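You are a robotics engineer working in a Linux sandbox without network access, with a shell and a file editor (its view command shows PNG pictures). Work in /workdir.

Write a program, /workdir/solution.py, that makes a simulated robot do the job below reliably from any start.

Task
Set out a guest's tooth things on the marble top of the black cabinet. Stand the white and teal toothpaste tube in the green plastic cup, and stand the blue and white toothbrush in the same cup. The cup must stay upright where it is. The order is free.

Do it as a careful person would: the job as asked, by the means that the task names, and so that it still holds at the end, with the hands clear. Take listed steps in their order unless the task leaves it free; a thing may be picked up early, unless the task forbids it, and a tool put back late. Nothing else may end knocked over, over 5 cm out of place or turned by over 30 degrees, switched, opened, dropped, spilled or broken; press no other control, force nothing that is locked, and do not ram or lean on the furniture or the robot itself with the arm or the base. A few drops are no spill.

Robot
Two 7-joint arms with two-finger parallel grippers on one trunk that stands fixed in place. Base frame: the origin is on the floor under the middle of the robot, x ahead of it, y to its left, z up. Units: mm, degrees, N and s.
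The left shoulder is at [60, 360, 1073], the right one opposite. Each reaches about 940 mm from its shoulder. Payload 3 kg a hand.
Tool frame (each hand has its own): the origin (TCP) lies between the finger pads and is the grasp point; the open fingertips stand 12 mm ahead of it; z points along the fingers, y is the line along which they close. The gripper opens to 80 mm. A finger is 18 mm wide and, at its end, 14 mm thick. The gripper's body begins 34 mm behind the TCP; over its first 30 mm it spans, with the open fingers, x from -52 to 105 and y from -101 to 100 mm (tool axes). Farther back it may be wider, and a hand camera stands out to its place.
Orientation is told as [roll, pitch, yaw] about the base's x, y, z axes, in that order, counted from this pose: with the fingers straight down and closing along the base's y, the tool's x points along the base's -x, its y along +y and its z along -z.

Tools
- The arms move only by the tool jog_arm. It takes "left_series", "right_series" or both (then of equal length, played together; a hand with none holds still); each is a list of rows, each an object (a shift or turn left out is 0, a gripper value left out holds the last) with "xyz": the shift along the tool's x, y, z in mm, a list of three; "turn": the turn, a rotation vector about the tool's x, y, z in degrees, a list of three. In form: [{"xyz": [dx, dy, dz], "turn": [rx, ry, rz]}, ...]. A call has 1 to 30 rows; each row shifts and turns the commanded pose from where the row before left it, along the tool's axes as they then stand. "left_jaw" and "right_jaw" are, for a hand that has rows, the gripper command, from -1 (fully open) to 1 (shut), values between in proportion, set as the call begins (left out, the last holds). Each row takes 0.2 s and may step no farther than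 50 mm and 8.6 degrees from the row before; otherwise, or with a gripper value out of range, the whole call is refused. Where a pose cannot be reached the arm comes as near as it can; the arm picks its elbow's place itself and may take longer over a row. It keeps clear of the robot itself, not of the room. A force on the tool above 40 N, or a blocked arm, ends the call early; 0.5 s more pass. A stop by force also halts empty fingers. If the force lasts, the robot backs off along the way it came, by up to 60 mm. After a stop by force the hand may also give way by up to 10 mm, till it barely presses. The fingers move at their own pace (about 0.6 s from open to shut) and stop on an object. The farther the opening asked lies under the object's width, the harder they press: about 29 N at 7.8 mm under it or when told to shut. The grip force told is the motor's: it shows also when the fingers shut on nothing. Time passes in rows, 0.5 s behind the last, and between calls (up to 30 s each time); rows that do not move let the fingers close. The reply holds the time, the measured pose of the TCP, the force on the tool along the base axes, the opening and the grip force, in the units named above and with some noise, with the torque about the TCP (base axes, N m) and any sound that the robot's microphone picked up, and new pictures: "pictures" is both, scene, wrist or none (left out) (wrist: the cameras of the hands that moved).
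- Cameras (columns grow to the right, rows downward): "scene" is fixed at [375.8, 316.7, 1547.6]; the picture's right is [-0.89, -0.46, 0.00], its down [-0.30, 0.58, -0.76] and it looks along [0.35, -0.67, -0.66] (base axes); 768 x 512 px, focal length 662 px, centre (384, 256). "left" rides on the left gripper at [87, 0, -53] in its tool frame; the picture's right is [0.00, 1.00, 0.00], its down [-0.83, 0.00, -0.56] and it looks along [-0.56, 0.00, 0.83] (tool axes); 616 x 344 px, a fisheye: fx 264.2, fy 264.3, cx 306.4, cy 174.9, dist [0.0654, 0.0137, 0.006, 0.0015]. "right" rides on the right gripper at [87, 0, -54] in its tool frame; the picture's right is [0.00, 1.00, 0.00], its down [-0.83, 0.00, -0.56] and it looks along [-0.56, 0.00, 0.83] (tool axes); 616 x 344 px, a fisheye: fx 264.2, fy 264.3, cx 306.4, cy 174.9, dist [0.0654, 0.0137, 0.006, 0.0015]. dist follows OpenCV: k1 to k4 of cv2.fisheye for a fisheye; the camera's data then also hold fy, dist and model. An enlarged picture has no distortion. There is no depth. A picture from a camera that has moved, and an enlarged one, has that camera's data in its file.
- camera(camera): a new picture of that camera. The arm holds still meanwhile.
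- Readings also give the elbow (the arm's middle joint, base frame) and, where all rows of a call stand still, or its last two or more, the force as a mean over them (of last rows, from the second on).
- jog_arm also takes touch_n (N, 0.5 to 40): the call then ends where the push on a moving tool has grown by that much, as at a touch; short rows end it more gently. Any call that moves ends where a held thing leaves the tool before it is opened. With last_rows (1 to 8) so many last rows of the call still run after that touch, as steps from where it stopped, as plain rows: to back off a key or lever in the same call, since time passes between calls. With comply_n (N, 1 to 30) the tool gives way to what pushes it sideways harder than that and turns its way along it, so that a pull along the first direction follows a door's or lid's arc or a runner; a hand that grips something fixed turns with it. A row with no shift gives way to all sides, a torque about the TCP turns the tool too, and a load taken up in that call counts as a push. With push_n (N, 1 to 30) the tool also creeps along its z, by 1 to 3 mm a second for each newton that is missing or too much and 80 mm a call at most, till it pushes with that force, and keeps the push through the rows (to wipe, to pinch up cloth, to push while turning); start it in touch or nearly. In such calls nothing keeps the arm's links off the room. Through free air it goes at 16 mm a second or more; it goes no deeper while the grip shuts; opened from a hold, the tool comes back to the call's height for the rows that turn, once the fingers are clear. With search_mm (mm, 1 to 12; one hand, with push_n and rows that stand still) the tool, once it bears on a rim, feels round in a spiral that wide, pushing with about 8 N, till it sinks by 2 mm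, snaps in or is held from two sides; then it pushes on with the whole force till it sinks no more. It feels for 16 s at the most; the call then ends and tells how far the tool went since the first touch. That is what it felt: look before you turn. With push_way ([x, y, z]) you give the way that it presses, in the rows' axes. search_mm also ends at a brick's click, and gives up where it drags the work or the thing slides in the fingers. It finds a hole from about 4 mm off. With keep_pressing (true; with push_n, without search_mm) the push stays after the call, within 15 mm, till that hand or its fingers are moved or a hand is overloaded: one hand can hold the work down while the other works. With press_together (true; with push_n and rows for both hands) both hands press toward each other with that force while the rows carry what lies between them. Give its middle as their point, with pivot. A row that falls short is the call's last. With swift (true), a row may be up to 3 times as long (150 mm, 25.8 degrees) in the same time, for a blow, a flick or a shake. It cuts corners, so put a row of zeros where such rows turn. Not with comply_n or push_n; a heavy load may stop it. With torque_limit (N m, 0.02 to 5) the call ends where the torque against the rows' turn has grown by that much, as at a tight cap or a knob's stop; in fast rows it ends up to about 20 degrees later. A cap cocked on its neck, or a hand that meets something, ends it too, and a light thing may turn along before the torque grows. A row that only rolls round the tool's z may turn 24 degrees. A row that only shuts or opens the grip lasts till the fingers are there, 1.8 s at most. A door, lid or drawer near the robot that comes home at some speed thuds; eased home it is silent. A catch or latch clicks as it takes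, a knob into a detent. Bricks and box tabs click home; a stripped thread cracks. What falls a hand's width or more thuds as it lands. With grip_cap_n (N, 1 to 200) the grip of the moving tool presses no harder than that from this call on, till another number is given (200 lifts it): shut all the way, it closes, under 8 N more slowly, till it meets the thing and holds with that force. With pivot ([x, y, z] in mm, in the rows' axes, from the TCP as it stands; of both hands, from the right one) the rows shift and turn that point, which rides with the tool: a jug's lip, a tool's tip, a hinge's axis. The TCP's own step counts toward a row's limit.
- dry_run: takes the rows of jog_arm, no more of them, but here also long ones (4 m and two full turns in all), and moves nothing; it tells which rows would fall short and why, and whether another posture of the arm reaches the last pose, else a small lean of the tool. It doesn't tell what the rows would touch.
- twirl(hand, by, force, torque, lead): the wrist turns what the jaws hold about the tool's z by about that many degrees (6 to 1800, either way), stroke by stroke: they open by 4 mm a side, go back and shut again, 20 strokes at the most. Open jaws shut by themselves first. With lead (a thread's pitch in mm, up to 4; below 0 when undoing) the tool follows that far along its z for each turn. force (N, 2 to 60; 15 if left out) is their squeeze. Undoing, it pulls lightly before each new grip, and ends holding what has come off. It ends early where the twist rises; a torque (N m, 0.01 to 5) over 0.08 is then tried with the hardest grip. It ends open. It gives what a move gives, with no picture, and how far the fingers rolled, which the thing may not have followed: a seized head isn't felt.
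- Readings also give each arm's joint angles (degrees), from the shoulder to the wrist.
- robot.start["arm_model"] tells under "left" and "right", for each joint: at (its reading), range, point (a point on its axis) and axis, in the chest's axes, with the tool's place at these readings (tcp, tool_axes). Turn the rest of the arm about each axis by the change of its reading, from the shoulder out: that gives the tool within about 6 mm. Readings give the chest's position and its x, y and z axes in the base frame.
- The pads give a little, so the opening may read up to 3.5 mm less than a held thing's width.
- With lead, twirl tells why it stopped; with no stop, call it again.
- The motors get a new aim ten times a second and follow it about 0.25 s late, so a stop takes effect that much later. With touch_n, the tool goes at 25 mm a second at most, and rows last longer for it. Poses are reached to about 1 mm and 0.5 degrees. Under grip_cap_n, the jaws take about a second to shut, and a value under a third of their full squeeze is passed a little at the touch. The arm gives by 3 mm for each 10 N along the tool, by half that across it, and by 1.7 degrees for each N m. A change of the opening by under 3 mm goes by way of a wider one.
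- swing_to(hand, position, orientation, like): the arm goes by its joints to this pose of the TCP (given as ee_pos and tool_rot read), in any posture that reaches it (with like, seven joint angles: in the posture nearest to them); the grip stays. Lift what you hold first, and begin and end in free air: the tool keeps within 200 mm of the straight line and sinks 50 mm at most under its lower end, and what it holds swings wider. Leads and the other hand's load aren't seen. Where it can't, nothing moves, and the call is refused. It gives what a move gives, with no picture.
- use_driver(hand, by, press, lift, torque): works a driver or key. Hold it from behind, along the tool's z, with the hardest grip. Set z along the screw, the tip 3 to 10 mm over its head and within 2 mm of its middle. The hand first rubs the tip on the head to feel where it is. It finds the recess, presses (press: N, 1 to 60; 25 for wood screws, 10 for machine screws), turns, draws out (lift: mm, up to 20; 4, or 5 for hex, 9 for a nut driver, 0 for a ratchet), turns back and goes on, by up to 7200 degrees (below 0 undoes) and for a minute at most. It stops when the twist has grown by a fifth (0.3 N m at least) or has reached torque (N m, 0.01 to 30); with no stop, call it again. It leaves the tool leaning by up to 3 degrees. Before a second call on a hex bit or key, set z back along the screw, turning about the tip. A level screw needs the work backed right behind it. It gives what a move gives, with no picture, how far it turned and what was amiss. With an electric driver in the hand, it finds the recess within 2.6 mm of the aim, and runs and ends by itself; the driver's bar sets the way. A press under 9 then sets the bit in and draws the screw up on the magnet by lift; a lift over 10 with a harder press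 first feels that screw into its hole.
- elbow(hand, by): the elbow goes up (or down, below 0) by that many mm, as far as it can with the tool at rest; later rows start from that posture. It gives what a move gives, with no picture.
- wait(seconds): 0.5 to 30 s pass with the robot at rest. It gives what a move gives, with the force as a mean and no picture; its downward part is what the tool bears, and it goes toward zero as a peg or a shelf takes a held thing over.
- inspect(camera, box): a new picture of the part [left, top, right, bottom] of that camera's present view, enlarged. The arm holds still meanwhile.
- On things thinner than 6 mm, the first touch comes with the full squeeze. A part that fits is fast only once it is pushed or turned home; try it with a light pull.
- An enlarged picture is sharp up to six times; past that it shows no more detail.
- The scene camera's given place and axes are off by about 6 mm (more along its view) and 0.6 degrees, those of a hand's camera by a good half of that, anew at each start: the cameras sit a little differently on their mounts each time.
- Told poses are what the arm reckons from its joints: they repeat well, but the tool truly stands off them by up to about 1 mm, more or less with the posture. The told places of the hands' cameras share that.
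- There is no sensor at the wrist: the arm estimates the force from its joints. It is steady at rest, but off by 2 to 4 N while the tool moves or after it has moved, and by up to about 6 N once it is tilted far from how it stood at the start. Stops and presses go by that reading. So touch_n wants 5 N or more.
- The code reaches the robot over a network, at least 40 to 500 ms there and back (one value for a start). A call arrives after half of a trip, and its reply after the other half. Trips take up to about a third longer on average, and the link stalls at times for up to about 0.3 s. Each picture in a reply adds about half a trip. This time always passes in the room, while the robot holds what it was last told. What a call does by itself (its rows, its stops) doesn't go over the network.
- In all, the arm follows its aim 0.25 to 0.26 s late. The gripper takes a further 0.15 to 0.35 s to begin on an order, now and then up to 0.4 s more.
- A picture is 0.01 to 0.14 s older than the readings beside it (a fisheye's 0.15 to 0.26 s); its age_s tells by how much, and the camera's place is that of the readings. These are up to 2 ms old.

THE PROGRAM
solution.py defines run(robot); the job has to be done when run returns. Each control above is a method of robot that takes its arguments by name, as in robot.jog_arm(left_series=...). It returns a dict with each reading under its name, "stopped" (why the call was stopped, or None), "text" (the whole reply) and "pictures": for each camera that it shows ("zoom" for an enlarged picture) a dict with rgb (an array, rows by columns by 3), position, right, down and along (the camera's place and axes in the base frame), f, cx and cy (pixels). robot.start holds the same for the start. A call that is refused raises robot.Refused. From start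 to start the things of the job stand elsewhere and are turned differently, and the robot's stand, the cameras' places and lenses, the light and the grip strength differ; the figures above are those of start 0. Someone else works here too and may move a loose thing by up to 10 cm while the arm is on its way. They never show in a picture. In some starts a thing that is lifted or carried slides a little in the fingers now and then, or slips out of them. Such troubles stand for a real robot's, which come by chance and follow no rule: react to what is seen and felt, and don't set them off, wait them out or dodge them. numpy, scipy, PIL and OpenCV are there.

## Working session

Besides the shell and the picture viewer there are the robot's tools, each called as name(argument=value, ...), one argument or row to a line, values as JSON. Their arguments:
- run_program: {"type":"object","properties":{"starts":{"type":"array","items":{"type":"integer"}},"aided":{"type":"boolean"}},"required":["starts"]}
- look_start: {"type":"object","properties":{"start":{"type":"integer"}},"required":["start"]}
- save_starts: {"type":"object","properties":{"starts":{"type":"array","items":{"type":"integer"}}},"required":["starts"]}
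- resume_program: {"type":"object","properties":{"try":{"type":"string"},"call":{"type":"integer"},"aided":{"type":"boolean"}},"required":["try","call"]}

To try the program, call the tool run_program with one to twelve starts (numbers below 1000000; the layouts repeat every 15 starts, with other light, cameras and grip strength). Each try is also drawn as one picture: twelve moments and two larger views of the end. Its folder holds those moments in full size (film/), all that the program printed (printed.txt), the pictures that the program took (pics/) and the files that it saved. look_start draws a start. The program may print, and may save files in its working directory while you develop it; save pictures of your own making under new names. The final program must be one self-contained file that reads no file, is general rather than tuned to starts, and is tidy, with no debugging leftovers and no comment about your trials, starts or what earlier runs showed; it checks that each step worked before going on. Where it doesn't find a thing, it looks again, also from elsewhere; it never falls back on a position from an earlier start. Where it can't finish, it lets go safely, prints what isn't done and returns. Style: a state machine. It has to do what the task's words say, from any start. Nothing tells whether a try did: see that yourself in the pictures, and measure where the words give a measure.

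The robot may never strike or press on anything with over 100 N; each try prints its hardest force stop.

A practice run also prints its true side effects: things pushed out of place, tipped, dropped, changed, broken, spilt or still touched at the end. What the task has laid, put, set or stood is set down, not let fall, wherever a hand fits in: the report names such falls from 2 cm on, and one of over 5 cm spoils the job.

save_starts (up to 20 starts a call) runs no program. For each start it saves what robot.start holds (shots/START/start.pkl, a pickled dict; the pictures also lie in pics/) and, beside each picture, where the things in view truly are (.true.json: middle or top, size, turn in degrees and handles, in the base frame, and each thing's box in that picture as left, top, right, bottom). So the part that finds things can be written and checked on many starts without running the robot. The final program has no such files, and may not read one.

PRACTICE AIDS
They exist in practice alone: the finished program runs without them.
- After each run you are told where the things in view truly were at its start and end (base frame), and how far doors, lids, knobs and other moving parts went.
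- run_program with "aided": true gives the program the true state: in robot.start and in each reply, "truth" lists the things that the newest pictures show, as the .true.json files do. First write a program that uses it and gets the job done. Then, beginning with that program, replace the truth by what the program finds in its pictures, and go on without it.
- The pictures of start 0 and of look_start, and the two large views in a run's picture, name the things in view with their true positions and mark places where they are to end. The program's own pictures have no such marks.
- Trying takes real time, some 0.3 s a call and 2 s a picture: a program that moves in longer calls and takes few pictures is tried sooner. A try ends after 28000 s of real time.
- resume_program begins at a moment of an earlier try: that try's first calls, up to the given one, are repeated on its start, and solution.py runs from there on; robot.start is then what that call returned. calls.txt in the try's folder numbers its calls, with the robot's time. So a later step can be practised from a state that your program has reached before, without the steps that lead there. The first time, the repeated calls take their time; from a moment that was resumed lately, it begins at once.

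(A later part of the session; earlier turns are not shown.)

```bash
cd /workdir && ls -la . src dev && cat src/p1_geom.py
```

```text
.:
total 44
drwxr-xr-x  8 agent agent 4096 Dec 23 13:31 .
drwxr-xr-x 22 root  root  4096 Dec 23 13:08 ..
drwxr-xr-x  2 agent agent 4096 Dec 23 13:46 dev
drwxr-xr-x  2 agent agent 4096 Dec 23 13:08 pics
drwxr-xr-x 11 agent agent 4096 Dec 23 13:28 runs
drwxr-xr-x 62 agent agent 4096 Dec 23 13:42 shots
-rw-r--r--  1 agent agent 6009 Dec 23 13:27 solution.py
drwxr-xr-x  2 agent agent 4096 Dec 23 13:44 src
drwxr-xr-x  3 agent agent 4096 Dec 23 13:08 start0

dev:
total 23000
drwxr-xr-x 2 agent agent    4096 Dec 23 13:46 .
drwxr-xr-x 8 agent agent    4096 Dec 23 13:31 ..
-rw-r--r-- 1 agent agent    3060 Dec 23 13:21 base.py
-rw-r--r-- 1 agent agent    1428 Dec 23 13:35 col.py
-rw-r--r-- 1 agent agent    2095 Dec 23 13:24 kin.py
-rw-r--r-- 1 agent agent     299 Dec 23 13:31 lay.py
-rw-r--r-- 1 agent agent     596 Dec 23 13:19 m.py
-rw-r--r-- 1 agent agent 1769671 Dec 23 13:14 m_left0.png
-rw-r--r-- 1 agent agent 1695225 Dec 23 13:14 m_left1.png
-rw-r--r-- 1 agent agent 1719626 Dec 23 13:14 m_left2.png
-rw-r--r-- 1 agent agent 1873510 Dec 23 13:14 m_right0.png
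-rw-r--r-- 1 agent agent 1842467 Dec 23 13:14 m_right1.png
-rw-r--r-- 1 agent agent 1824868 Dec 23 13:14 m_right2.png
-rw-r--r-- 1 agent agent 3585392 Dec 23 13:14 m_scene0.png
-rw-r--r-- 1 agent agent 3527446 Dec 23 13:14 m_scene1.png
-rw-r--r-- 1 agent agent 3438843 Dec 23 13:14 m_scene2.png
-rw-r--r-- 1 agent agent    1579 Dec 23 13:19 meas.py
-rw-r--r-- 1 agent agent     879 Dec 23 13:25 meas2.py
-rw-r--r-- 1 agent agent     831 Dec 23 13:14 mont.py
-rw-r--r-- 1 agent agent     838 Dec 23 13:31 rect.py
-rw-r--r-- 1 agent agent    2282 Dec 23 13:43 tcal.py
-rw-r--r-- 1 agent agent    1759 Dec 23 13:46 tdet.py
-rw-r--r-- 1 agent agent    2043 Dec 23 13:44 tfit0.py
-rw-r--r-- 1 agent agent    2715 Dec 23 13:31 tplan.py
-rw-r--r-- 1 agent agent    1900 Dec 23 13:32 tplan2.py
-rw-r--r-- 1 agent agent     657 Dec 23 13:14 tr.py
-rw-r--r-- 1 agent agent 2184014 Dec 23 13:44 v.png

src:
total 52
drwxr-xr-x 2 agent agent  4096 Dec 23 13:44 .
drwxr-xr-x 8 agent agent  4096 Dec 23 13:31 ..
-rw-r--r-- 1 agent agent  7123 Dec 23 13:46 p1_geom.py
-rw-r--r-- 1 agent agent 17651 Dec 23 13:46 p2_vision.py
-rw-r--r-- 1 agent agent 15670 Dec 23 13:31 p3_plan.py
"""Stand the toothpaste tube and the toothbrush in the green cup.

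A state machine takes one thing after the other through search, plan, approach, grip, carry, aim, lower, release
and check. Things are found by fitting their shapes to the coloured parts seen in the pictures. Every path is first
played through on a model of the arms and the room. While one hand works, the camera of the other one watches.
Lengths are in mm; angles are in radians unless a name or a call says otherwise.
"""
from dataclasses import dataclass, field, replace
from enum import Enum, auto
from itertools import product

import cv2
import numpy as np
from scipy.linalg import block_diag
from scipy.ndimage import map_coordinates
from scipy.spatial.distance import cdist
from scipy.spatial.transform import Rotation

HANDS = ("left", "right")
OTHER = {"left": "right", "right": "left"}
OUTWARD = {"left": 1.0, "right": -1.0}
UP = np.array([0.0, 0.0, 1.0])
LEVEL = np.eye(3)[:2]
NO_BALLS = (np.zeros((0, 3)), np.zeros(0))
FINGERS_DOWN = np.diag([-1.0, 1.0, -1.0])
DEG = np.pi / 180

COUNTER_TOP = 860.0
CUP_FLOOR = 4.0
FULL_OPENING = 80.0
FINGER_TIP = 12.0
FINGER_HALF_WIDTH = 9.0


# ---------------------------------------------------------------------------------------------------------- geometry

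def unit(v):
    return v / (np.linalg.norm(v, axis=-1, keepdims=True) + 1e-12)


def heading(angle):
    """The level unit vector at this angle from the base's x."""
    return np.stack([np.cos(angle), np.sin(angle), np.zeros_like(angle)], axis=-1)


def turn(vector):
    """Rotation matrices of rotation vectors."""
    vector = np.asarray(vector, float)
    return Rotation.from_rotvec(vector.reshape(-1, 3)).as_matrix().reshape(vector.shape + (3,))


def turn_vector(matrix):
    return Rotation.from_matrix(matrix.reshape(-1, 3, 3)).as_rotvec().reshape(matrix.shape[:-1])


def turn_between(a, b):
    """The rotation vector that takes unit vector a to b by the shortest way."""
    axis = np.cross(a, b)
    return unit(axis) * np.arctan2(np.linalg.norm(axis, axis=-1), np.sum(a * b, axis=-1))[..., None]


def frame(axes, origin):
    """4 x 4 poses from axes (as columns) and origins."""
    axes, origin = np.asarray(axes, float), np.asarray(origin, float)
    pose = np.zeros(np.broadcast_shapes(axes.shape[:-2], origin.shape[:-1]) + (4, 4))
    pose[..., :3, :3], pose[..., :3, 3], pose[..., 3, 3] = axes, origin, 1.0
    return pose


def shifted(pose, by):
    return frame(pose[..., :3, :3], pose[..., :3, 3] + by)


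def carried(pose, points):
    """Points given in a pose's own frame, in the frame that the pose is given in."""
    return np.asarray(points, float) @ np.swapaxes(pose[..., :3, :3], -1, -2) + pose[..., None, :3, 3]


def waypoint(pose, near_yaw=0.0):
    """A tool pose as [x, y, z, lean about x, lean about y, yaw]. The yaw is unwound to lie closest to near_yaw."""
    lean = turn_between(-UP, pose[..., :3, 2])
    spin = turn(-lean) @ pose[..., :3, :3] @ FINGERS_DOWN
    yaw = np.arctan2(spin[..., 1, 0], spin[..., 0, 0])
    yaw = yaw + 2 * np.pi * np.round((near_yaw - yaw) / (2 * np.pi))
    return np.concatenate([pose[..., :3, 3], lean[..., :2], yaw[..., None]], axis=-1)


def pose_at(way):
    return frame(turn(way[..., 3:] * [1, 1, 0]) @ turn(way[..., 3:] * UP) @ FINGERS_DOWN, way[..., :3])


def corner_distance(a, b):
    """Signed distance from the region where both a and b are below zero."""
    return np.hypot(np.maximum(a, 0), np.maximum(b, 0)) + np.minimum(np.maximum(a, b), 0)


# ------------------------------------------------------------------------------------------------------------ things

@dataclass(frozen=True)
class Thing:
    """A body with rounded cross-sections. Its frame has the origin at its foot, z along it and x across its width."""
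    name: str
    colour: str
    levels: tuple
    half_widths: tuple
    half_depths: tuple
    marks: tuple            # stretches of z that bear the colour all round, and whether it ends at their upper end
    rests_on: tuple         # the levels that can touch the counter

    @property
    def length(self):
        return self.levels[-1]

    def section(self, z):
        return np.interp(z, self.levels, self.half_widths), np.interp(z, self.levels, self.half_depths)

    def middle(self, pose):
        return pose[..., :3, 3] + pose[..., :3, 2] * self.length / 2

    def distance(self, pose, points):
        x, y, z = np.moveaxis((points - pose[:3, 3]) @ pose[:3, :3], -1, 0)
        width, depth = self.section(z)
        across = np.hypot(np.maximum(np.abs(x) - width + depth, 0), y) - depth
        return corner_distance(across, np.maximum(-z, z - self.length))

    def balls(self):
        """Rows of [x, y, z, radius] that fill the body."""
        z = np.linspace(self.half_depths[0], self.length - self.half_depths[-1], 12)
        width, depth = self.section(z)
        return np.vstack([np.c_[side * (width - depth), 0 * z, z, depth] for side in (-1, 1)])

    def ring(self, z, count=24):
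        width, depth = self.section(z)
        return heading(np.arange(count) * 2 * np.pi / count) * [width, depth, 0] + z * UP

    def outline(self, pose):
        return carried(pose, np.vstack([self.ring(0), self.ring(self.length)]))


CUP = Thing("cup", "green", (0, 100), (29, 36), (29, 36), marks=((0, 100, True),), rests_on=(0,))
TUBE = Thing("toothpaste tube", "teal", (0, 40, 55, 135, 165), (17.5, 17.7, 19, 26.5, 27.5), (17.5, 17.7, 17, 6, 1.5),
             marks=((24, 39, False), (161, 165, True)), rests_on=(0, 40, 55, 165))
BRUSH = Thing("toothbrush", "blue", (0, 23, 58, 95, 120, 150, 162, 190), (6, 7, 7.5, 5.4, 4, 4, 6.5, 6.5),
              (4, 4.7, 5, 4, 2.5, 2.5, 6.5, 6.5), marks=((23, 95, True),), rests_on=(0, 58, 150))
THINGS = (TUBE, BRUSH)


@dataclass
class Room:
    """What is known of the room: the counter's height and front edge, the wall on the left and the things' poses."""
    top: float = COUNTER_TOP
    edge: float = np.nan
    wall: float = np.nan
    poses: dict = field(default_factory=dict)

    LOW_CLUTTER_FROM, LOW_CLUTTER_HEIGHT, TALL_CLUTTER_FROM = 295.0, 33.0, 470.0

    def on_counter(self, point):
        """Whether a point lies over the counter's front part."""
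        return self.edge - 20 < point[0] < self.edge + self.TALL_CLUTTER_FROM and -1000 < point[1] < self.wall + 20

    def in_cup(self, thing):
        return thing in self.poses and CUP.distance(self.poses[CUP], self.poses[thing][:3, 3] + 10 * UP) < 0

    def counter_distance(self, points):
        return corner_distance(self.edge - points[..., 0], points[..., 2] - self.top)

    def clutter_distance(self, points):
        """From the strip of the counter where flat things may lie about."""
        return corner_distance(self.edge + self.LOW_CLUTTER_FROM - points[..., 0],
                               points[..., 2] - self.top - self.LOW_CLUTTER_HEIGHT)

    def wall_distance(self, points):
        """From the side wall and from the bottles and the shelf along the back."""
        return np.minimum(self.wall - points[..., 1], self.edge + self.TALL_CLUTTER_FROM - points[..., 0])
```

```bash
cd /workdir && cat src/p2_vision.py
```

```text
# ------------------------------------------------------------------------------------------------------------ vision

COLOURS = {"green": ((68, 148), (0.07, 0.17)),      # the range of hues, and the saturations over which it fades in
           "teal": ((150, 202), (0.08, 0.2)),
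           "blue": ((211, 245), (0.16, 0.32))}
PATCH_AREAS = {CUP: (1500, 16000), TUBE: (30, 3000), BRUSH: (150, 2200)}
SURE = {CUP: 0.62, TUBE: 0.5, BRUSH: 0.55}          # the quality of fit from which a thing counts as found
SLOPES = {CUP: ((90,), ()),                         # degrees: resting on the counter alone, and propped up
          TUBE: ((90, -8), (8, 22, 38, 54, 70)),
          BRUSH: ((0,), (-12, 12, 30, 45, 60))}
CUP_HEEL = 2.0                                      # height of the rounding at the cup's foot
PAD_OUTLINE = np.array([[9, -0.5, 8.5], [9, 8.5, 8.4], [9, 8.9, -6.5], [9, 7.6, -6.8], [-9, 8.1, -6.2], [-9, 0.1, -6.0]])


def ramp(value, low, high):
    return np.clip((value - low) / (high - low), 0, 1)


def sample(image, pixels):
    """An image's values at [column, row] places; zero outside it."""
    return map_coordinates(image, [pixels[..., 1], pixels[..., 0]], order=1, prefilter=False)


def climb(score, mean, spread, rounds=8, count=160):
    """The vector that scores highest, sought by ever closer sampling from about this spread round a first one."""
    random, shape = np.random.default_rng(0), spread * np.eye(len(mean))
    for _ in range(rounds):
        trials = mean + random.standard_normal((count, len(shape))) @ shape
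        trials[0] = mean
        elite = trials[np.argsort(-score(trials), kind="stable")[:count // 8]]
        shape = np.vstack([0.9 * (elite - elite.mean(axis=0)) / np.sqrt(len(elite)), 0.3 * (elite - mean)[:1],
                           0.4 * np.linalg.qr(shape, mode="r")])
        mean = np.average(elite, axis=0, weights=np.arange(len(elite), 0, -1) ** 2)
    return mean


@dataclass
class Camera:
    """A pinhole or fisheye camera. Its pose has x to the picture's right, y down and z along the view."""
    pose: np.ndarray
    focal: np.ndarray
    centre: np.ndarray
    size: np.ndarray
    fisheye: np.ndarray | None

    @classmethod
    def of(cls, picture):
        pose = frame(np.transpose([picture[axis] for axis in ("right", "down", "along")]), picture["position"])
        return cls(pose, np.array([picture["f"], picture.get("fy", picture["f"])]),
                   np.array([picture["cx"], picture["cy"]]) - 0.5, np.array(picture["rgb"].shape[1::-1]),
                   picture["dist"] if picture.get("model") == "fisheye" else None)

    @property
    def place(self):
        return self.pose[:3, 3]

    def bent(self, angle):
        return angle * np.polyval([*self.fisheye[::-1], 1.0], angle ** 2)

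    def project(self, points):
        local = (points - self.place) @ self.pose[:3, :3]
        flat, depth = local[..., :2], local[..., 2:]
        if self.fisheye is None:
            return self.centre + self.focal * flat / np.maximum(depth, 1.0)
        return self.centre + self.focal * unit(flat) * self.bent(
            np.arctan2(np.linalg.norm(flat, axis=-1, keepdims=True), depth))

    def at_height(self, pixels, z):
        """Where the rays through these pixels come down to a height."""
        flat = (pixels - self.centre) / self.focal
        if self.fisheye is not None:
            angles = np.linspace(0, 85 * DEG, 400)
            flat = unit(flat) * np.tan(np.interp(np.linalg.norm(flat, axis=-1, keepdims=True), self.bent(angles), angles))
        ray = flat @ self.pose[:3, :2].T + self.pose[:3, 2]
        return self.place + ray * (z - self.place[2]) / np.minimum(ray[..., 2:], -1e-6)

    def covers(self, pixels):
        return np.all((pixels >= 0) & (pixels <= self.size - 1), axis=-1)

    def scale(self, point):
        """Pixels to a mm at a point."""
        return self.focal[0] / np.linalg.norm(point - self.place)


def in_sight(place, points, screens, others):
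    """Which points are hidden from a place neither by balls (centres, radii) nor by the other things."""
    centres, radii = screens
    rays = points - place
    along = np.clip(rays @ (centres - place).T / np.sum(rays ** 2, axis=1)[:, None], 0, 1)
    free = np.all(np.linalg.norm(along[..., None] * rays[:, None] + place - centres, axis=2) > radii, axis=1)
    sight = points[:, None] - unit(rays)[:, None] * np.arange(0, 240, 3.0)[:, None]
    for thing, pose in others.items():
        blocked = thing.distance(pose, sight) < 0
        if thing is CUP:
            blocked = (blocked[:, 1:] != blocked[:, :-1]) & (sight[:, 1:, 2] < pose[2, 3] + CUP.length)
        free &= ~blocked.any(axis=1)
    return free


class View:
    """A white-balanced picture with its camera, and balls that fill the parts of the robot that may hide things."""

    def __init__(self, rgb, camera, screens=NO_BALLS):
        self.camera, self.screens, self.masks = camera, screens, {}
        pixels = rgb[::4, ::4].reshape(-1, 3) + 1.0
        pale = pixels[(pixels.max(axis=1) < 250) & (pixels.min(axis=1) > 0.55 * pixels.max(axis=1))]
        cast = np.ones(3)
        if len(pale) > 100:
            pale = pale[pale[:, 1] >= np.percentile(pale[:, 1], 60)]
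            cast = np.median(pale / pale[:, 1:2], axis=0)
        balanced = np.minimum(rgb * (cast.max() / cast), 255).astype(np.float32)
        self.hue, self.saturation, self.value = cv2.split(
            cv2.cvtColor(cv2.GaussianBlur(balanced, (0, 0), 0.7), cv2.COLOR_RGB2HSV))
        self.shade = np.log(self.value + 8)

    def mask(self, colour, blur=0.0):
        """How clearly each pixel has a colour, from 0 to 1, blurred by so many pixels."""
        blur = round(min(blur, 16) * 2) / 2
        if (colour, blur) not in self.masks:
            (low, high), saturations = COLOURS[colour]
            mask = ((self.hue > low) & (self.hue < high)) * ramp(self.saturation, *saturations)
            self.masks[colour, blur] = cv2.GaussianBlur(mask * ramp(self.saturation * self.value, 5, 10), (0, 0), blur + 0.1)
        return self.masks[colour, blur]

    def patches(self, thing, room):
        """The pixels of each patch that has a thing's colour and size, largest first."""
        _, labels, stats, centres = cv2.connectedComponentsWithStats((self.mask(thing.colour, 0.5) > 0.5).astype(np.uint8))
        for label in 1 + np.argsort(-stats[1:, cv2.CC_STAT_AREA])[:40]:
            spot = self.camera.at_height(centres[label], room.top + 60)
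            pixels = stats[label, cv2.CC_STAT_AREA]
            smallest, largest = PATCH_AREAS[thing]
            if pixels > 7 and smallest < pixels / self.camera.scale(spot) ** 2 < largest:
                yield np.argwhere(labels == label)[:, ::-1]


def cup_probes(eye, margin):
    """Points just inside and just outside the cup's outline, as seen from a point in its own frame."""
    rings = np.vstack([CUP.ring(CUP_HEEL, 48), CUP.ring(CUP.length, 48)])
    axes = turn(turn_between(UP, unit(-eye)))
    local = (rings - eye) @ axes
    corners = ConvexHull(local[:, :2] / local[:, 2:]).vertices
    corners = rings[np.r_[corners, corners[0]]]
    run = np.r_[0, np.cumsum(np.linalg.norm(np.diff(unit(corners - eye), axis=0), axis=1))]
    outline = np.transpose([np.interp(np.arange(72) / 72 * run[-1], run, column) for column in corners.T])
    outward = unit(np.cross(np.roll(outline, -1, axis=0) - np.roll(outline, 1, axis=0), outline - eye))
    return [np.vstack([outline + side * step * margin * outward for step in (1.2, 3)]) for side in (-1, 1)]


def probes(thing, pose, place, margin):
    """Points in a thing's frame that show its colour when seen from a place, and points close by that do not."""
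    eye = (place - pose[:3, 3]) @ pose[:3, :3]
    if thing is CUP:
        return cup_probes(eye, margin)

    def skin(levels, angles):
        z, angle = (grid.ravel() for grid in np.meshgrid(levels, angles))
        width, depth = thing.section(z)
        point = heading(np.arctan2(eye[1] / depth, eye[0] / width) + angle)
        return point * np.c_[width, depth, 0 * z] + np.outer(z, UP), unit(point * np.c_[depth, width, 0 * z])

    front = np.arcsin(np.linspace(-0.88, 0.88, 8))
    coloured, plain = [np.zeros((0, 3))], [np.zeros((0, 3))]
    for low, high, ends_sharply in thing.marks:
        levels = np.linspace(low + 1, high - 1, int(np.clip((high - low) / 7, 3, 10)))
        face, normals = skin(levels, front)
        if np.mean(np.sum(normals * unit(eye - face), axis=1)) > 0.15:
            sides, outward = skin(levels, np.array([-90, 90]) * DEG)
            steps = margin * np.array([1.2, 2.5])
            coloured.append(face)
            plain += [sides + step * outward for step in steps]
            plain.append(skin(np.r_[low - steps, high + steps] if ends_sharply else low - steps, front)[0])
    return np.vstack(coloured), np.vstack(plain)


class Match:
    """How well poses near a given one agree with one view: 1 where all probes in sight show what they should."""

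    def __init__(self, thing, pose, view, others, blur):
        self.camera = camera = view.camera
        scale = camera.scale(thing.middle(pose))
        self.mask = view.mask(thing.colour, blur * scale)
        seen = []
        for points in probes(thing, pose, camera.place, blur + 1 / scale):
            placed = carried(pose, points)
            seen.append(points[in_sight(camera.place, placed, view.screens, others) & camera.covers(camera.project(placed))])
        self.count, plain = map(len, seen)
        self.points = np.vstack(seen)
        self.weights = np.r_[np.full(self.count, 1 / max(self.count, 1)), np.full(plain, -1 / max(plain, 8))]

    def __call__(self, poses):
        return sample(self.mask, self.camera.project(carried(poses, self.points))) @ self.weights


def judge(thing, pose, views, room, blur):
    """A function that rates poses near this one by all the views."""
    others = {other: at for other, at in room.poses.items() if other is not thing}
    matches = [Match(thing, pose, view, others, blur) for view in views]
    total = max(sum(match.count for match in matches), 8)
    return lambda poses: sum((match.count / total * match(poses) for match in matches), np.zeros(poses.shape[:-2]))


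def fit(thing, pose, views, room, slide, twist=(), pivot=None, blurs=(5, 2, 0.7), tie=0.01):
    """Fit a thing's pose to views. Gives the pose and its quality, from 0 to 1.

    slide and twist are rows of shifts and of rotation vectors (about the pivot) that span the search. tie is what a
    step of one row's size must gain in quality to be worth taking.
    """
    pivot = thing.middle(pose) if pivot is None else pivot
    moves = block_diag(np.reshape(slide, (-1, 3)), np.reshape(twist, (-1, 3)))
    amounts = np.zeros(len(moves))

    def moved(by):
        shift, spin = (by @ moves)[..., :3], turn((by @ moves)[..., 3:])
        return frame(spin, pivot + shift - spin @ pivot) @ pose

    for blur in blurs:
        rate = judge(thing, moved(amounts), views, room, blur)
        amounts = climb(lambda by: rate(moved(by)) - tie / max(blur, 1) ** 1.5 * np.sum(by ** 2, axis=-1),
                        amounts, (blur / blurs[0]) ** 0.6)
    return moved(amounts), float(judge(thing, moved(amounts), views, room, 0.7)(moved(amounts)))


def resting(thing, level, point, bearing, slope, top):
    """The pose of a thing that touches the counter, rises at a slope towards a bearing and has a level over a point."""
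    along = heading(bearing) * np.cos(slope) + UP * np.sin(slope)
    across = heading(bearing + 90 * DEG)
    pose = frame(np.c_[across, np.cross(along, across), along], point - level * along)
    lowest = carried(pose, np.vstack([thing.ring(z) for z in thing.rests_on]))[:, 2].min()
    return shifted(pose, (top - lowest) * UP)


def guesses(thing, view, room):
    """Poses that would explain the patches in a view, each with whether the thing rests on the counter alone."""
    def at_level(pixels, level, slope):
        height = carried(resting(thing, 0, np.zeros(3), 0.0, slope, room.top), [level * UP])[0, 2]
        return view.camera.at_height(pixels, height)

    def ends(points):
        direction = np.linalg.svd(points - points.mean(axis=0), full_matrices=False)[2][0]
        return points.mean(axis=0) + np.outer(np.percentile((points - points.mean(axis=0)) @ direction, [1, 99]), direction)

    free_slopes, propped_slopes = SLOPES[thing]
    for pixels in islice(view.patches(thing, room), 6):
        for slope, way in product(np.radians(free_slopes + propped_slopes), (1, -1)):
            if way < 0 and slope > 89 * DEG:
                continue
            low, high, _ = thing.marks[-1]
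            if thing is BRUSH:
                first, last = (at_level(end, level, slope) for end, level in zip(ends(pixels)[::way], (low, high)))
            else:
                first, last = ends(at_level(pixels, (low + high) / 2, slope))[::way]
            bearing = np.arctan2(*(last - first)[1::-1]) + (0 if thing is BRUSH else 90 * DEG)
            pose = resting(thing, (low + high) / 2, (first + last) / 2, bearing, slope, room.top)
            if room.on_counter(thing.middle(pose)):
                yield pose, round(slope / DEG) in free_slopes


def head_shows(pose, views):
    """How clearly the brush's white neck and head stand out from the counter where this pose has them."""
    across, along = np.meshgrid(np.arange(-9.0, 9.1, 0.75), np.arange(124.0, 188.0, 2))
    points = carried(pose, np.stack([across, 0 * across + 2, along], axis=-1))
    found = []
    for view in views:
        profiles = sample(view.shade, view.camera.project(points))
        wiggle = np.abs(np.diff(profiles, axis=1)).sum(axis=1) - np.abs(profiles[:, -1] - profiles[:, 0])
        seen = view.camera.covers(view.camera.project(points)).all(axis=1) & in_sight(
            view.camera.place, points.mean(axis=1), view.screens, {})
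        found.append(np.where(seen, np.tanh(wiggle), 0.35).mean())
    return np.mean(found)


def identify(thing, views, room):
    """A thing's pose as these enlarged views show it, or None."""
    ranked = sorted((guess for view in views for guess in guesses(thing, view, room)),
                    key=lambda guess: -judge(thing, guess[0], views, room, 2.5)(guess[0]) * (1.3 if guess[1] else 1))
    best, best_merit = None, -np.inf
    for guess, free in ranked[:6]:
        if free:
            pose, quality = fit(thing, guess, views, room, 6 * LEVEL, () if thing is CUP else 6 * DEG * UP, tie=0.003)
        else:
            pose, quality = fit(thing, guess, views, room, 4 * np.eye(3), 7 * DEG * np.eye(3))
        merit = quality + 0.2 * free + (head_shows(pose, views) if thing is BRUSH else 0)
        if quality > SURE[thing] and merit > best_merit:
            best, best_merit = pose, merit
    return best


def blue_in_cup(view, cup):
    """Whether the brush's blue grip shows inside the cup's rim and ends about there."""
    pixels = np.argwhere(cv2.erode(view.mask(BRUSH.colour), np.ones((3, 3))) > 0.6)[:, ::-1]
    off_centre = np.linalg.norm((view.camera.at_height(pixels, cup[2, 3] + CUP.length) - cup[:3, 3])[:, :2], axis=1)
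    return np.sum(off_centre < CUP.half_widths[-1] - 2) / view.camera.scale(CUP.middle(cup)) ** 2 > 12


def brightening(view, points):
    """In a grid of points: the row at which the picture turns from dark to light most clearly, and by how much."""
    pixels = view.camera.project(points)
    profile = np.median(sample(view.shade, pixels), axis=1)
    seen = view.camera.covers(pixels).all(axis=1)
    rise = (profile[6:] - profile[:-6]) * (seen[6:] & seen[:-6])
    first = np.argmax(rise > 0.7 * rise.max())
    return points[first + np.argmax(rise[first:first + 6]) + 3, 0], rise.max()


def find_edge(view, top):
    """The x of the counter's front edge, where the dark cabinet gives way to marble, or None."""
    x, y = np.meshgrid(np.arange(350, 800, 3.0), view.camera.place[1] + np.arange(-200, 201, 20), indexing="ij")
    point, rise = brightening(view, np.stack([x, y, 0 * x + top], axis=-1))
    return point[0] if rise > 0.3 else None


def find_wall(view):
    """The y of the wall on the left, where the dark floor ends, or None."""
    y, x = np.meshgrid(np.arange(520, 1400, 8.0), view.camera.place[0] + np.arange(0, 101, 10), indexing="ij")
    point, rise = brightening(view, np.stack([x, y, 0 * x], axis=-1))
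    return point[1] if rise > 0.15 else None


def mount_error(view, tool, opening):
    """How far a hand's camera sits from its told place (in its own axes), by the dark finger pads in its picture."""
    camera = view.camera
    share = np.linspace(0.15, 0.85, 6)[:, None, None]
    points, normals = [], []
    for side in (-1, 1):
        corners = carried(tool, (PAD_OUTLINE + [0, opening / 2, 0]) * [1, side, 1])
        run = unit(np.diff(camera.project(corners), axis=0))
        points.append(corners[:-1] + share * np.diff(corners, axis=0))
        normals.append(np.broadcast_to(side * run[:, ::-1] * [1, -1], (len(share),) + run.shape))
    points, normals = np.reshape(points, (-1, 3)), np.reshape(normals, (-1, 2))

    def contrast(errors, reach):
        shade = cv2.GaussianBlur(view.shade, (0, 0), reach * 0.7)
        pixels = camera.project(points - (errors @ camera.pose[:3, :3].T)[:, None])
        return np.tanh(sample(shade, pixels + reach * normals) - sample(shade, pixels - reach * normals)).mean(axis=1)

    grid = np.array(list(product(np.arange(-9.0, 9.1), np.arange(-9.0, 9.1), np.arange(-20.0, 20.1))))
    return climb(lambda errors: contrast(errors, 1.0), grid[contrast(grid, 2.0).argmax()], 0.7)
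```

```bash
cd /workdir && cat src/p3_plan.py
```

```text
# ---------------------------------------------------------------------------------------------------------- planning

HAND_BALLS = np.array(
    [[0, y, z, 21] for y in range(-80, 81, 20) for z in (-55, -80)]
    + [[-40, 0, -62, 18], [-40, 0, -76, 18], [94, 0, -69, 21], [62, 0, -86, 12], [0, -88, -104, 13], [0, 62, -122, 28]]
    + [[0, 0, z, 49] for z in (-140, -175, -210, -245)], float)
FINGER_BALLS = np.array([[-3, 7, 5, 7], [3, 7, 5, 7], [-3, 7, -5, 7], [3, 7, -5, 7], [0, 18, -22, 11]], float)


class Arm:
    """Kinematics of one arm, for many postures at once."""
    MOST_STRETCHED = 30 * DEG

    def __init__(self, start, hand):
        model = start["arm_model"][hand]
        chest = frame(np.transpose(start["chest axes"]), start["chest position"])
        self.at = np.radians(model["at"])
        self.low, self.high = np.radians(model["range"]).T
        self.low[3] = self.MOST_STRETCHED
        self.points = carried(chest, model["point"])
        self.axes = unit(np.array(model["axis"]) @ chest[:3, :3].T)
        self.tool = chest @ frame(np.transpose(model["tool_axes"]), model["tcp"])

    def forward(self, joints):
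        """The tool's pose, and a point and the axis of each joint."""
        pose, points, axes = np.tile(np.eye(4), (len(joints), 1, 1)), [], []
        for point, axis, angle in zip(self.points, self.axes, (joints - self.at).T):
            points.append(pose[:, :3, :3] @ point + pose[:, :3, 3])
            axes.append(pose[:, :3, :3] @ axis)
            spin = turn(angle[:, None] * axis)
            pose = pose @ frame(spin, point - spin @ point)
        return pose @ self.tool, np.stack(points, axis=1), np.stack(axes, axis=1)

    def step(self, joints, goal):
        """The postures that reach nearby goals with the least motion, as the arm itself picks them."""
        for _ in range(2):
            tool, points, axes = self.forward(joints)
            rates = np.concatenate([np.cross(axes, tool[:, None, :3, 3] - points) / 1000, axes], axis=2)
            error = np.c_[(goal - tool)[:, :3, 3] / 1000, turn_vector(goal[:, :3, :3] @ tool[:, :3, :3].swapaxes(1, 2))]
            effort = np.linalg.solve(rates.swapaxes(1, 2) @ rates + 1e-5 * np.eye(6), error[..., None])
            joints = joints + np.clip((rates @ effort)[..., 0], -0.5, 0.5)
        return joints

    def body(self, joints, opening):
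        """The tool's pose, and centres and radii of balls that fill fingers (first), hand and arm."""
        tool, points, axes = self.forward(joints)
        shoulder, upper, elbow, wrist, flange = (points[:, i] for i in (1, 2, 3, 5, 6))
        forearm = axes[:, 4] * np.sign(np.sum(axes[:, 4] * (wrist - elbow), axis=1))[:, None]
        links = [((shoulder + upper) / 2, 75), (upper, 70), (elbow + 55 * axes[:, 3], 68), (elbow - 55 * axes[:, 3], 68),
                 (wrist - 310 * forearm, 65), (wrist - 230 * forearm, 62), (wrist - 160 * forearm + 40 * axes[:, 5], 58),
                 (wrist - 80 * forearm + 75 * axes[:, 5], 52), (wrist + 75 * axes[:, 5], 60), (wrist, 62),
                 ((wrist + flange) / 2, 58)]
        finger = FINGER_BALLS[:, :3] + np.multiply.outer(np.broadcast_to(opening, len(joints)), [[0, 0.5, 0]])
        centres = [carried(tool, finger), carried(tool, finger * [1, -1, 1]), carried(tool, HAND_BALLS[:, :3]),
                   np.stack([centre for centre, _ in links], axis=1)]
        radii = np.r_[FINGER_BALLS[:, 3], FINGER_BALLS[:, 3], HAND_BALLS[:, 3], [radius for _, radius in links]]
        return tool, np.concatenate(centres, axis=1), radii


def shortfall(value, wanted):
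    """A cost that grows from 0 to 1 as a value sinks from what is wanted to zero."""
    return np.maximum(1 - value / wanted, 0) ** 2


@dataclass
class Routes:
    """Alternative routes of one hand, grown leg by leg. Those that the arm cannot follow freely drop out."""
    arm: Arm
    room: Room
    keep_off: tuple         # centres and radii of balls that the other arm takes up
    joints: np.ndarray      # per route: the posture at each waypoint
    ways: np.ndarray        # per route: its waypoints
    opening: np.ndarray     # per route: how far the fingers stand open
    hold: np.ndarray        # per route: the pose of the handled thing in the tool's frame
    cost: np.ndarray

    PER_ROUTE = ("joints", "ways", "opening", "hold", "cost")

    def __len__(self):
        return len(self.cost)

    def __getitem__(self, index):
        return replace(self, **{name: getattr(self, name)[index] for name in self.PER_ROUTE})

    def __add__(self, other):
        return replace(self, **{name: np.concatenate([getattr(self, name), getattr(other, name)])
                                for name in self.PER_ROUTE})

    def best(self, count):
        return self[np.argsort(self.cost)[:count]]

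    def pose(self, index=-1):
        return pose_at(self.ways[:, index])

    def branch(self, count):
        """Each route count times, and the number of each copy."""
        return self[np.repeat(np.arange(len(self)), count)], np.tile(np.arange(count), len(self))

    def dearer(self, by):
        return replace(self, cost=self.cost + by)

    def shift(self, by, **how):
        """Add a straight leg without a turn."""
        return self.through([waypoint(shifted(self.pose(), by), self.ways[:, -1, 5])], **how)

    def travel(self, goals, **how):
        """Add three legs to the goal poses: straight or over the top, and with the wrist turning either way round."""
        start = self.ways[:, -1]
        near = waypoint(goals, start[:, 5])
        far = near.copy()
        far[:, 5] -= 2 * np.pi * np.sign(near[:, 5] - start[:, 5])
        worth_it = np.abs(far[:, 5]) < 250 * DEG
        routes, start, goal = self + self[worth_it], np.r_[start, start[worth_it]], np.r_[near, far[worth_it]]
        up, over = start.copy(), goal.copy()
        up[:, 2] = over[:, 2] = np.maximum(np.maximum(start[:, 2], goal[:, 2]), self.room.top + 270)
        return (routes + routes.dearer(0.5)).through([np.r_[start, up], np.r_[goal, over], np.r_[goal, goal]], **how)

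    def through(self, waypoints, **how):
        routes, kept = self, np.arange(len(self))
        for goal in waypoints:
            joints, cost = routes.play(goal[kept], **how)
            routes = replace(routes, joints=np.concatenate([routes.joints, joints[:, None]], axis=1),
                             ways=np.concatenate([routes.ways, goal[kept, None]], axis=1), cost=routes.cost + cost)
            routes, kept = routes[np.isfinite(cost)], kept[np.isfinite(cost)]
        return routes

    def play(self, goal, load=None, target=None, close=False):
        """Follow one leg. Gives the postures at its end and the costs, which are infinite where it fails.

        load is the thing in the hand and target the one that the fingers go round. On a close leg the fingers and the
        load are meant to come near the counter and the cup.
        """
        start, joints = self.ways[:, -1], self.joints[:, -1].copy()
        span = goal - start
        steps = np.ceil(np.maximum(np.linalg.norm(span[:, :3], axis=1) / 35, np.linalg.norm(span[:, 3:], axis=1) / 0.2))
        motion, worst = np.zeros(len(self)), np.zeros(len(self))
        for step in range(1, int(steps.max(initial=0)) + 1):
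            live = np.flatnonzero((steps >= step) & np.isfinite(worst))
            if not len(live):
                break
            aim = pose_at(start[live] + span[live] * (step / steps[live, None]))
            after = self.arm.step(joints[live], aim)
            stride = np.abs(after - joints[live]).max(axis=1)
            tool, centres, radii = self.arm.body(after, self.opening[live])
            slack = np.minimum(after - self.arm.low, self.arm.high - after).min(axis=1)
            gap, risk = self.hand_gap(centres, radii, load, target, close)
            if load and not close:
                load_gap, load_risk = self.load_gap(load, tool @ self.hold[live])
                gap, risk = np.minimum(gap, load_gap), risk + load_risk
            cost = 12 * shortfall(slack, 25 * DEG) + 6 * shortfall(gap, 25) + risk
            astray = np.linalg.norm((tool - aim)[:, :3, 3], axis=1) > 2
            cost[astray | (stride > 0.6) | (slack < 3 * DEG) | (gap < (1 if close else 5))] = np.inf
            joints[live], motion[live], worst[live] = after, motion[live] + stride, np.maximum(worst[live], cost)
        return joints, worst + 0.3 * motion

    def hand_gap(self, centres, radii, load, target, close):
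        """The least clearance of the arm, and a cost for coming low over the clutter."""
        room, fingers = self.room, 2 * len(FINGER_BALLS)
        rest = slice(fingers if close else 0, None)
        gaps = [room.wall_distance(centres) - radii - 10, (room.counter_distance(centres) - radii)[:, rest] - 6]
        for thing, pose in room.poses.items():
            if thing is not load:
                gap = thing.distance(pose, centres) - radii
                gaps.append(3 * gap[:, fingers:] if thing is target else gap)
        large = radii > 20
        others, other_radii = self.keep_off
        apart = cdist(centres[:, large].reshape(-1, 3), others) - other_radii
        gaps.append(apart.min(axis=1).reshape(len(centres), -1) - radii[large] - 35)
        low = (room.clutter_distance(centres) - radii)[:, rest].min(axis=1)
        return np.hstack(gaps).min(axis=1), 2 * shortfall(low, 10)

    def load_gap(self, load, poses):
        """The least clearance of the carried thing, and a cost for being low over the clutter or beyond the counter."""
        room, balls = self.room, load.balls()
        centres = carried(poses, balls[:, :3])
        gaps = [room.wall_distance(centres), room.counter_distance(centres)]
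        gaps += [thing.distance(pose, centres) for thing, pose in room.poses.items() if thing is not load]
        low = (room.clutter_distance(centres) - balls[:, 3]).min(axis=1)
        risk = 2 * shortfall(low, 10) + 3 * shortfall(load.middle(poses)[:, 0] - room.edge, 110)
        return (np.min(gaps, axis=0) - balls[:, 3]).min(axis=1), risk


HOVER = 70.0                # of the tool over its grip, before it goes down
LIFT = 50.0
OVER_RIM = 18.0             # of a thing's foot, before it goes into the cup
BESIDE_CUP = 75.0           # from a thing's place in the cup to where it is looked at in the hand
BACK_OFF = 65.0
OFF_CENTRE = {TUBE: 7.0, BRUSH: 19.5}
GRIP_LEVELS = {TUBE: {140: 0.0, 147: 0.8, 128: 0.3}, BRUSH: {128: 0.0, 140: 0.4, 121: 0.3}}


def grips(thing, pose, top):
    """Ways to take a thing near its upper end, as tool poses, openings to come with, and costs."""
    across, normal, along = pose[:3, :3].T
    if thing is TUBE:
        closings = [(normal, 46.0, 0.0), (across, FULL_OPENING, 1.5)]
    else:
        closings = [(unit(np.cross(UP, along)), 32.0, 0.0)]
    found = []
    for closing, opening, closing_cost in closings:
        for y, angle, (level, level_cost) in product((closing, -closing), np.arange(-100, 101, 10) * DEG,
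                                                     GRIP_LEVELS[thing].items()):
            z = turn(-angle * y) @ -along
            x = np.cross(y, z)
            lean = np.arccos(np.clip(-z[2], -1, 1))
            spot = pose[:3, 3] + level * along
            too_low = top + FINGER_TIP * -z[2] + FINGER_HALF_WIDTH * abs(x[2]) + opening / 2 * abs(y[2]) - spot[2]
            on_counter = too_low > 0
            camera_on_axis = -55 * DEG < angle < -5 * DEG
            if lean > (22 if on_counter else 50) * DEG or camera_on_axis:
                continue
            cost = closing_cost + level_cost + (lean / ((14 if on_counter else 35) * DEG)) ** 2 + 1.5 * (angle < -0.1)
            found.append((frame(np.c_[x, y, z], spot + z * max(too_low, 0) / z[2]), opening, cost))
    return [np.array(column) for column in zip(*found)]


def plan_pick(routes, thing):
    """Extend a hand's route: over the thing (three legs), down to it, and up with it."""
    pose = routes.room.poses[thing]
    options = grips(thing, pose, routes.room.top)
    if not options:
        return routes[:0]
    tools, openings, costs = options
    routes, _ = routes.branch(len(tools))
    routes = replace(routes, opening=openings, hold=np.linalg.inv(tools) @ pose, cost=costs)
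    routes = routes.travel(shifted(tools, HOVER * UP)).shift(-HOVER * UP, target=thing, close=True)
    return routes.shift(LIFT * UP, load=thing, close=True)


def places(thing, room, free_side):
    """Upright poses of a thing on the cup's floor, and costs. The tube leaves a gap for the brush on the free side."""
    floor = room.poses[CUP][:3, 3] + CUP_FLOOR * UP
    axes = turn(np.outer(np.arange(0, 360, 15) * DEG, UP))
    inside = [(other, room.poses[other]) for other in THINGS if other is not thing and other in room.poses
              and CUP.distance(room.poses[CUP], room.poses[other][:3, 3] + 10 * UP) < 0]
    if not inside:
        facing = axes[:, :, 1] @ free_side
        side = -np.sign(facing)[:, None] * axes[:, :, 1] if thing is TUBE else free_side
        return frame(axes, floor + OFF_CENTRE[thing] * side), 12 * (1 - facing ** 2) * (thing is TUBE)
    (other, other_pose), balls = inside[0], thing.balls()
    poses = frame(axes[:, None], floor + OFF_CENTRE[thing] * heading(np.arange(0, 360, 10) * DEG))
    gaps = other.distance(other_pose, carried(poses, balls[:, :3])) - balls[:, 3]
    entry = other.distance(other_pose, carried(poses, [[0, 0, z] for z in range(90, 200, 10)])) - balls[0, 3]
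    costs = shortfall(gaps.min(axis=2), 5) + 6 * shortfall(entry.min(axis=2), 14)
    return poses[np.arange(len(axes)), costs.argmin(axis=1)], costs.min(axis=1)


def plan_place(routes, thing, free_side):
    """Extend routes that hold a thing: beside the cup (three legs), over it, down into it, and away."""
    poses, costs = places(thing, routes.room, free_side)
    routes, which = routes.branch(len(poses))
    rise = CUP.length - CUP_FLOOR + OVER_RIM
    tools = poses[which] @ np.linalg.inv(routes.hold)
    coming = unit((poses[which, :3, 3] - thing.middle(routes.pose() @ routes.hold)) * [1, 1, 0])
    beside = shifted(tools, rise * UP - BESIDE_CUP * coming)
    sensible = tools[:, 2, 2] < np.sin(12 * DEG)
    routes = routes.dearer(costs[which])[sensible].travel(beside[sensible], load=thing)
    upright = routes.pose() @ routes.hold
    which = np.argmax(upright[:, :3, 0] @ poses[:, :3, 0].T, axis=1)
    routes = routes.shift((poses[which] - upright)[:, :3, 3] * [1, 1, 0], load=thing)
    routes = routes.shift(-rise * UP, load=thing, close=True)
    return routes.shift(way_out(routes.pose()), load=thing, close=True)


def way_out(tool):
    """The shift that takes open fingers off a thing."""
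    return BACK_OFF * (0.25 * UP - tool[..., :3, 2])


def plan_view(routes, mount, spot, elevation, rate):
    """Extend a hand's route to where its camera looks at a spot. rate gives a cost for each place of the camera."""
    azimuth, raised, distance = (grid.ravel() for grid in np.meshgrid(
        np.arange(-120, 121, 15) * DEG, np.array([-10, 0, 12]) * DEG, [290.0, 360.0, 450.0, 560.0]))
    slope = elevation + raised
    place = spot - distance[:, None] * (heading(azimuth) * np.cos(slope)[:, None] - np.outer(np.sin(slope), UP))
    clear_of_fingers = 10 * DEG
    pitch = 90 * DEG - slope + clear_of_fingers - np.arccos(mount[2, 2])
    axes = turn(np.outer(azimuth, UP)) @ turn(np.outer(-pitch, [0, 1, 0])) @ FINGERS_DOWN
    routes, _ = routes.branch(len(place))
    cost = rate(place) + (raised / (15 * DEG)) ** 2 + ((distance - 320) / 130) ** 2
    return routes.dearer(cost).travel(frame(axes, place - axes @ mount[:3, 3]))
```

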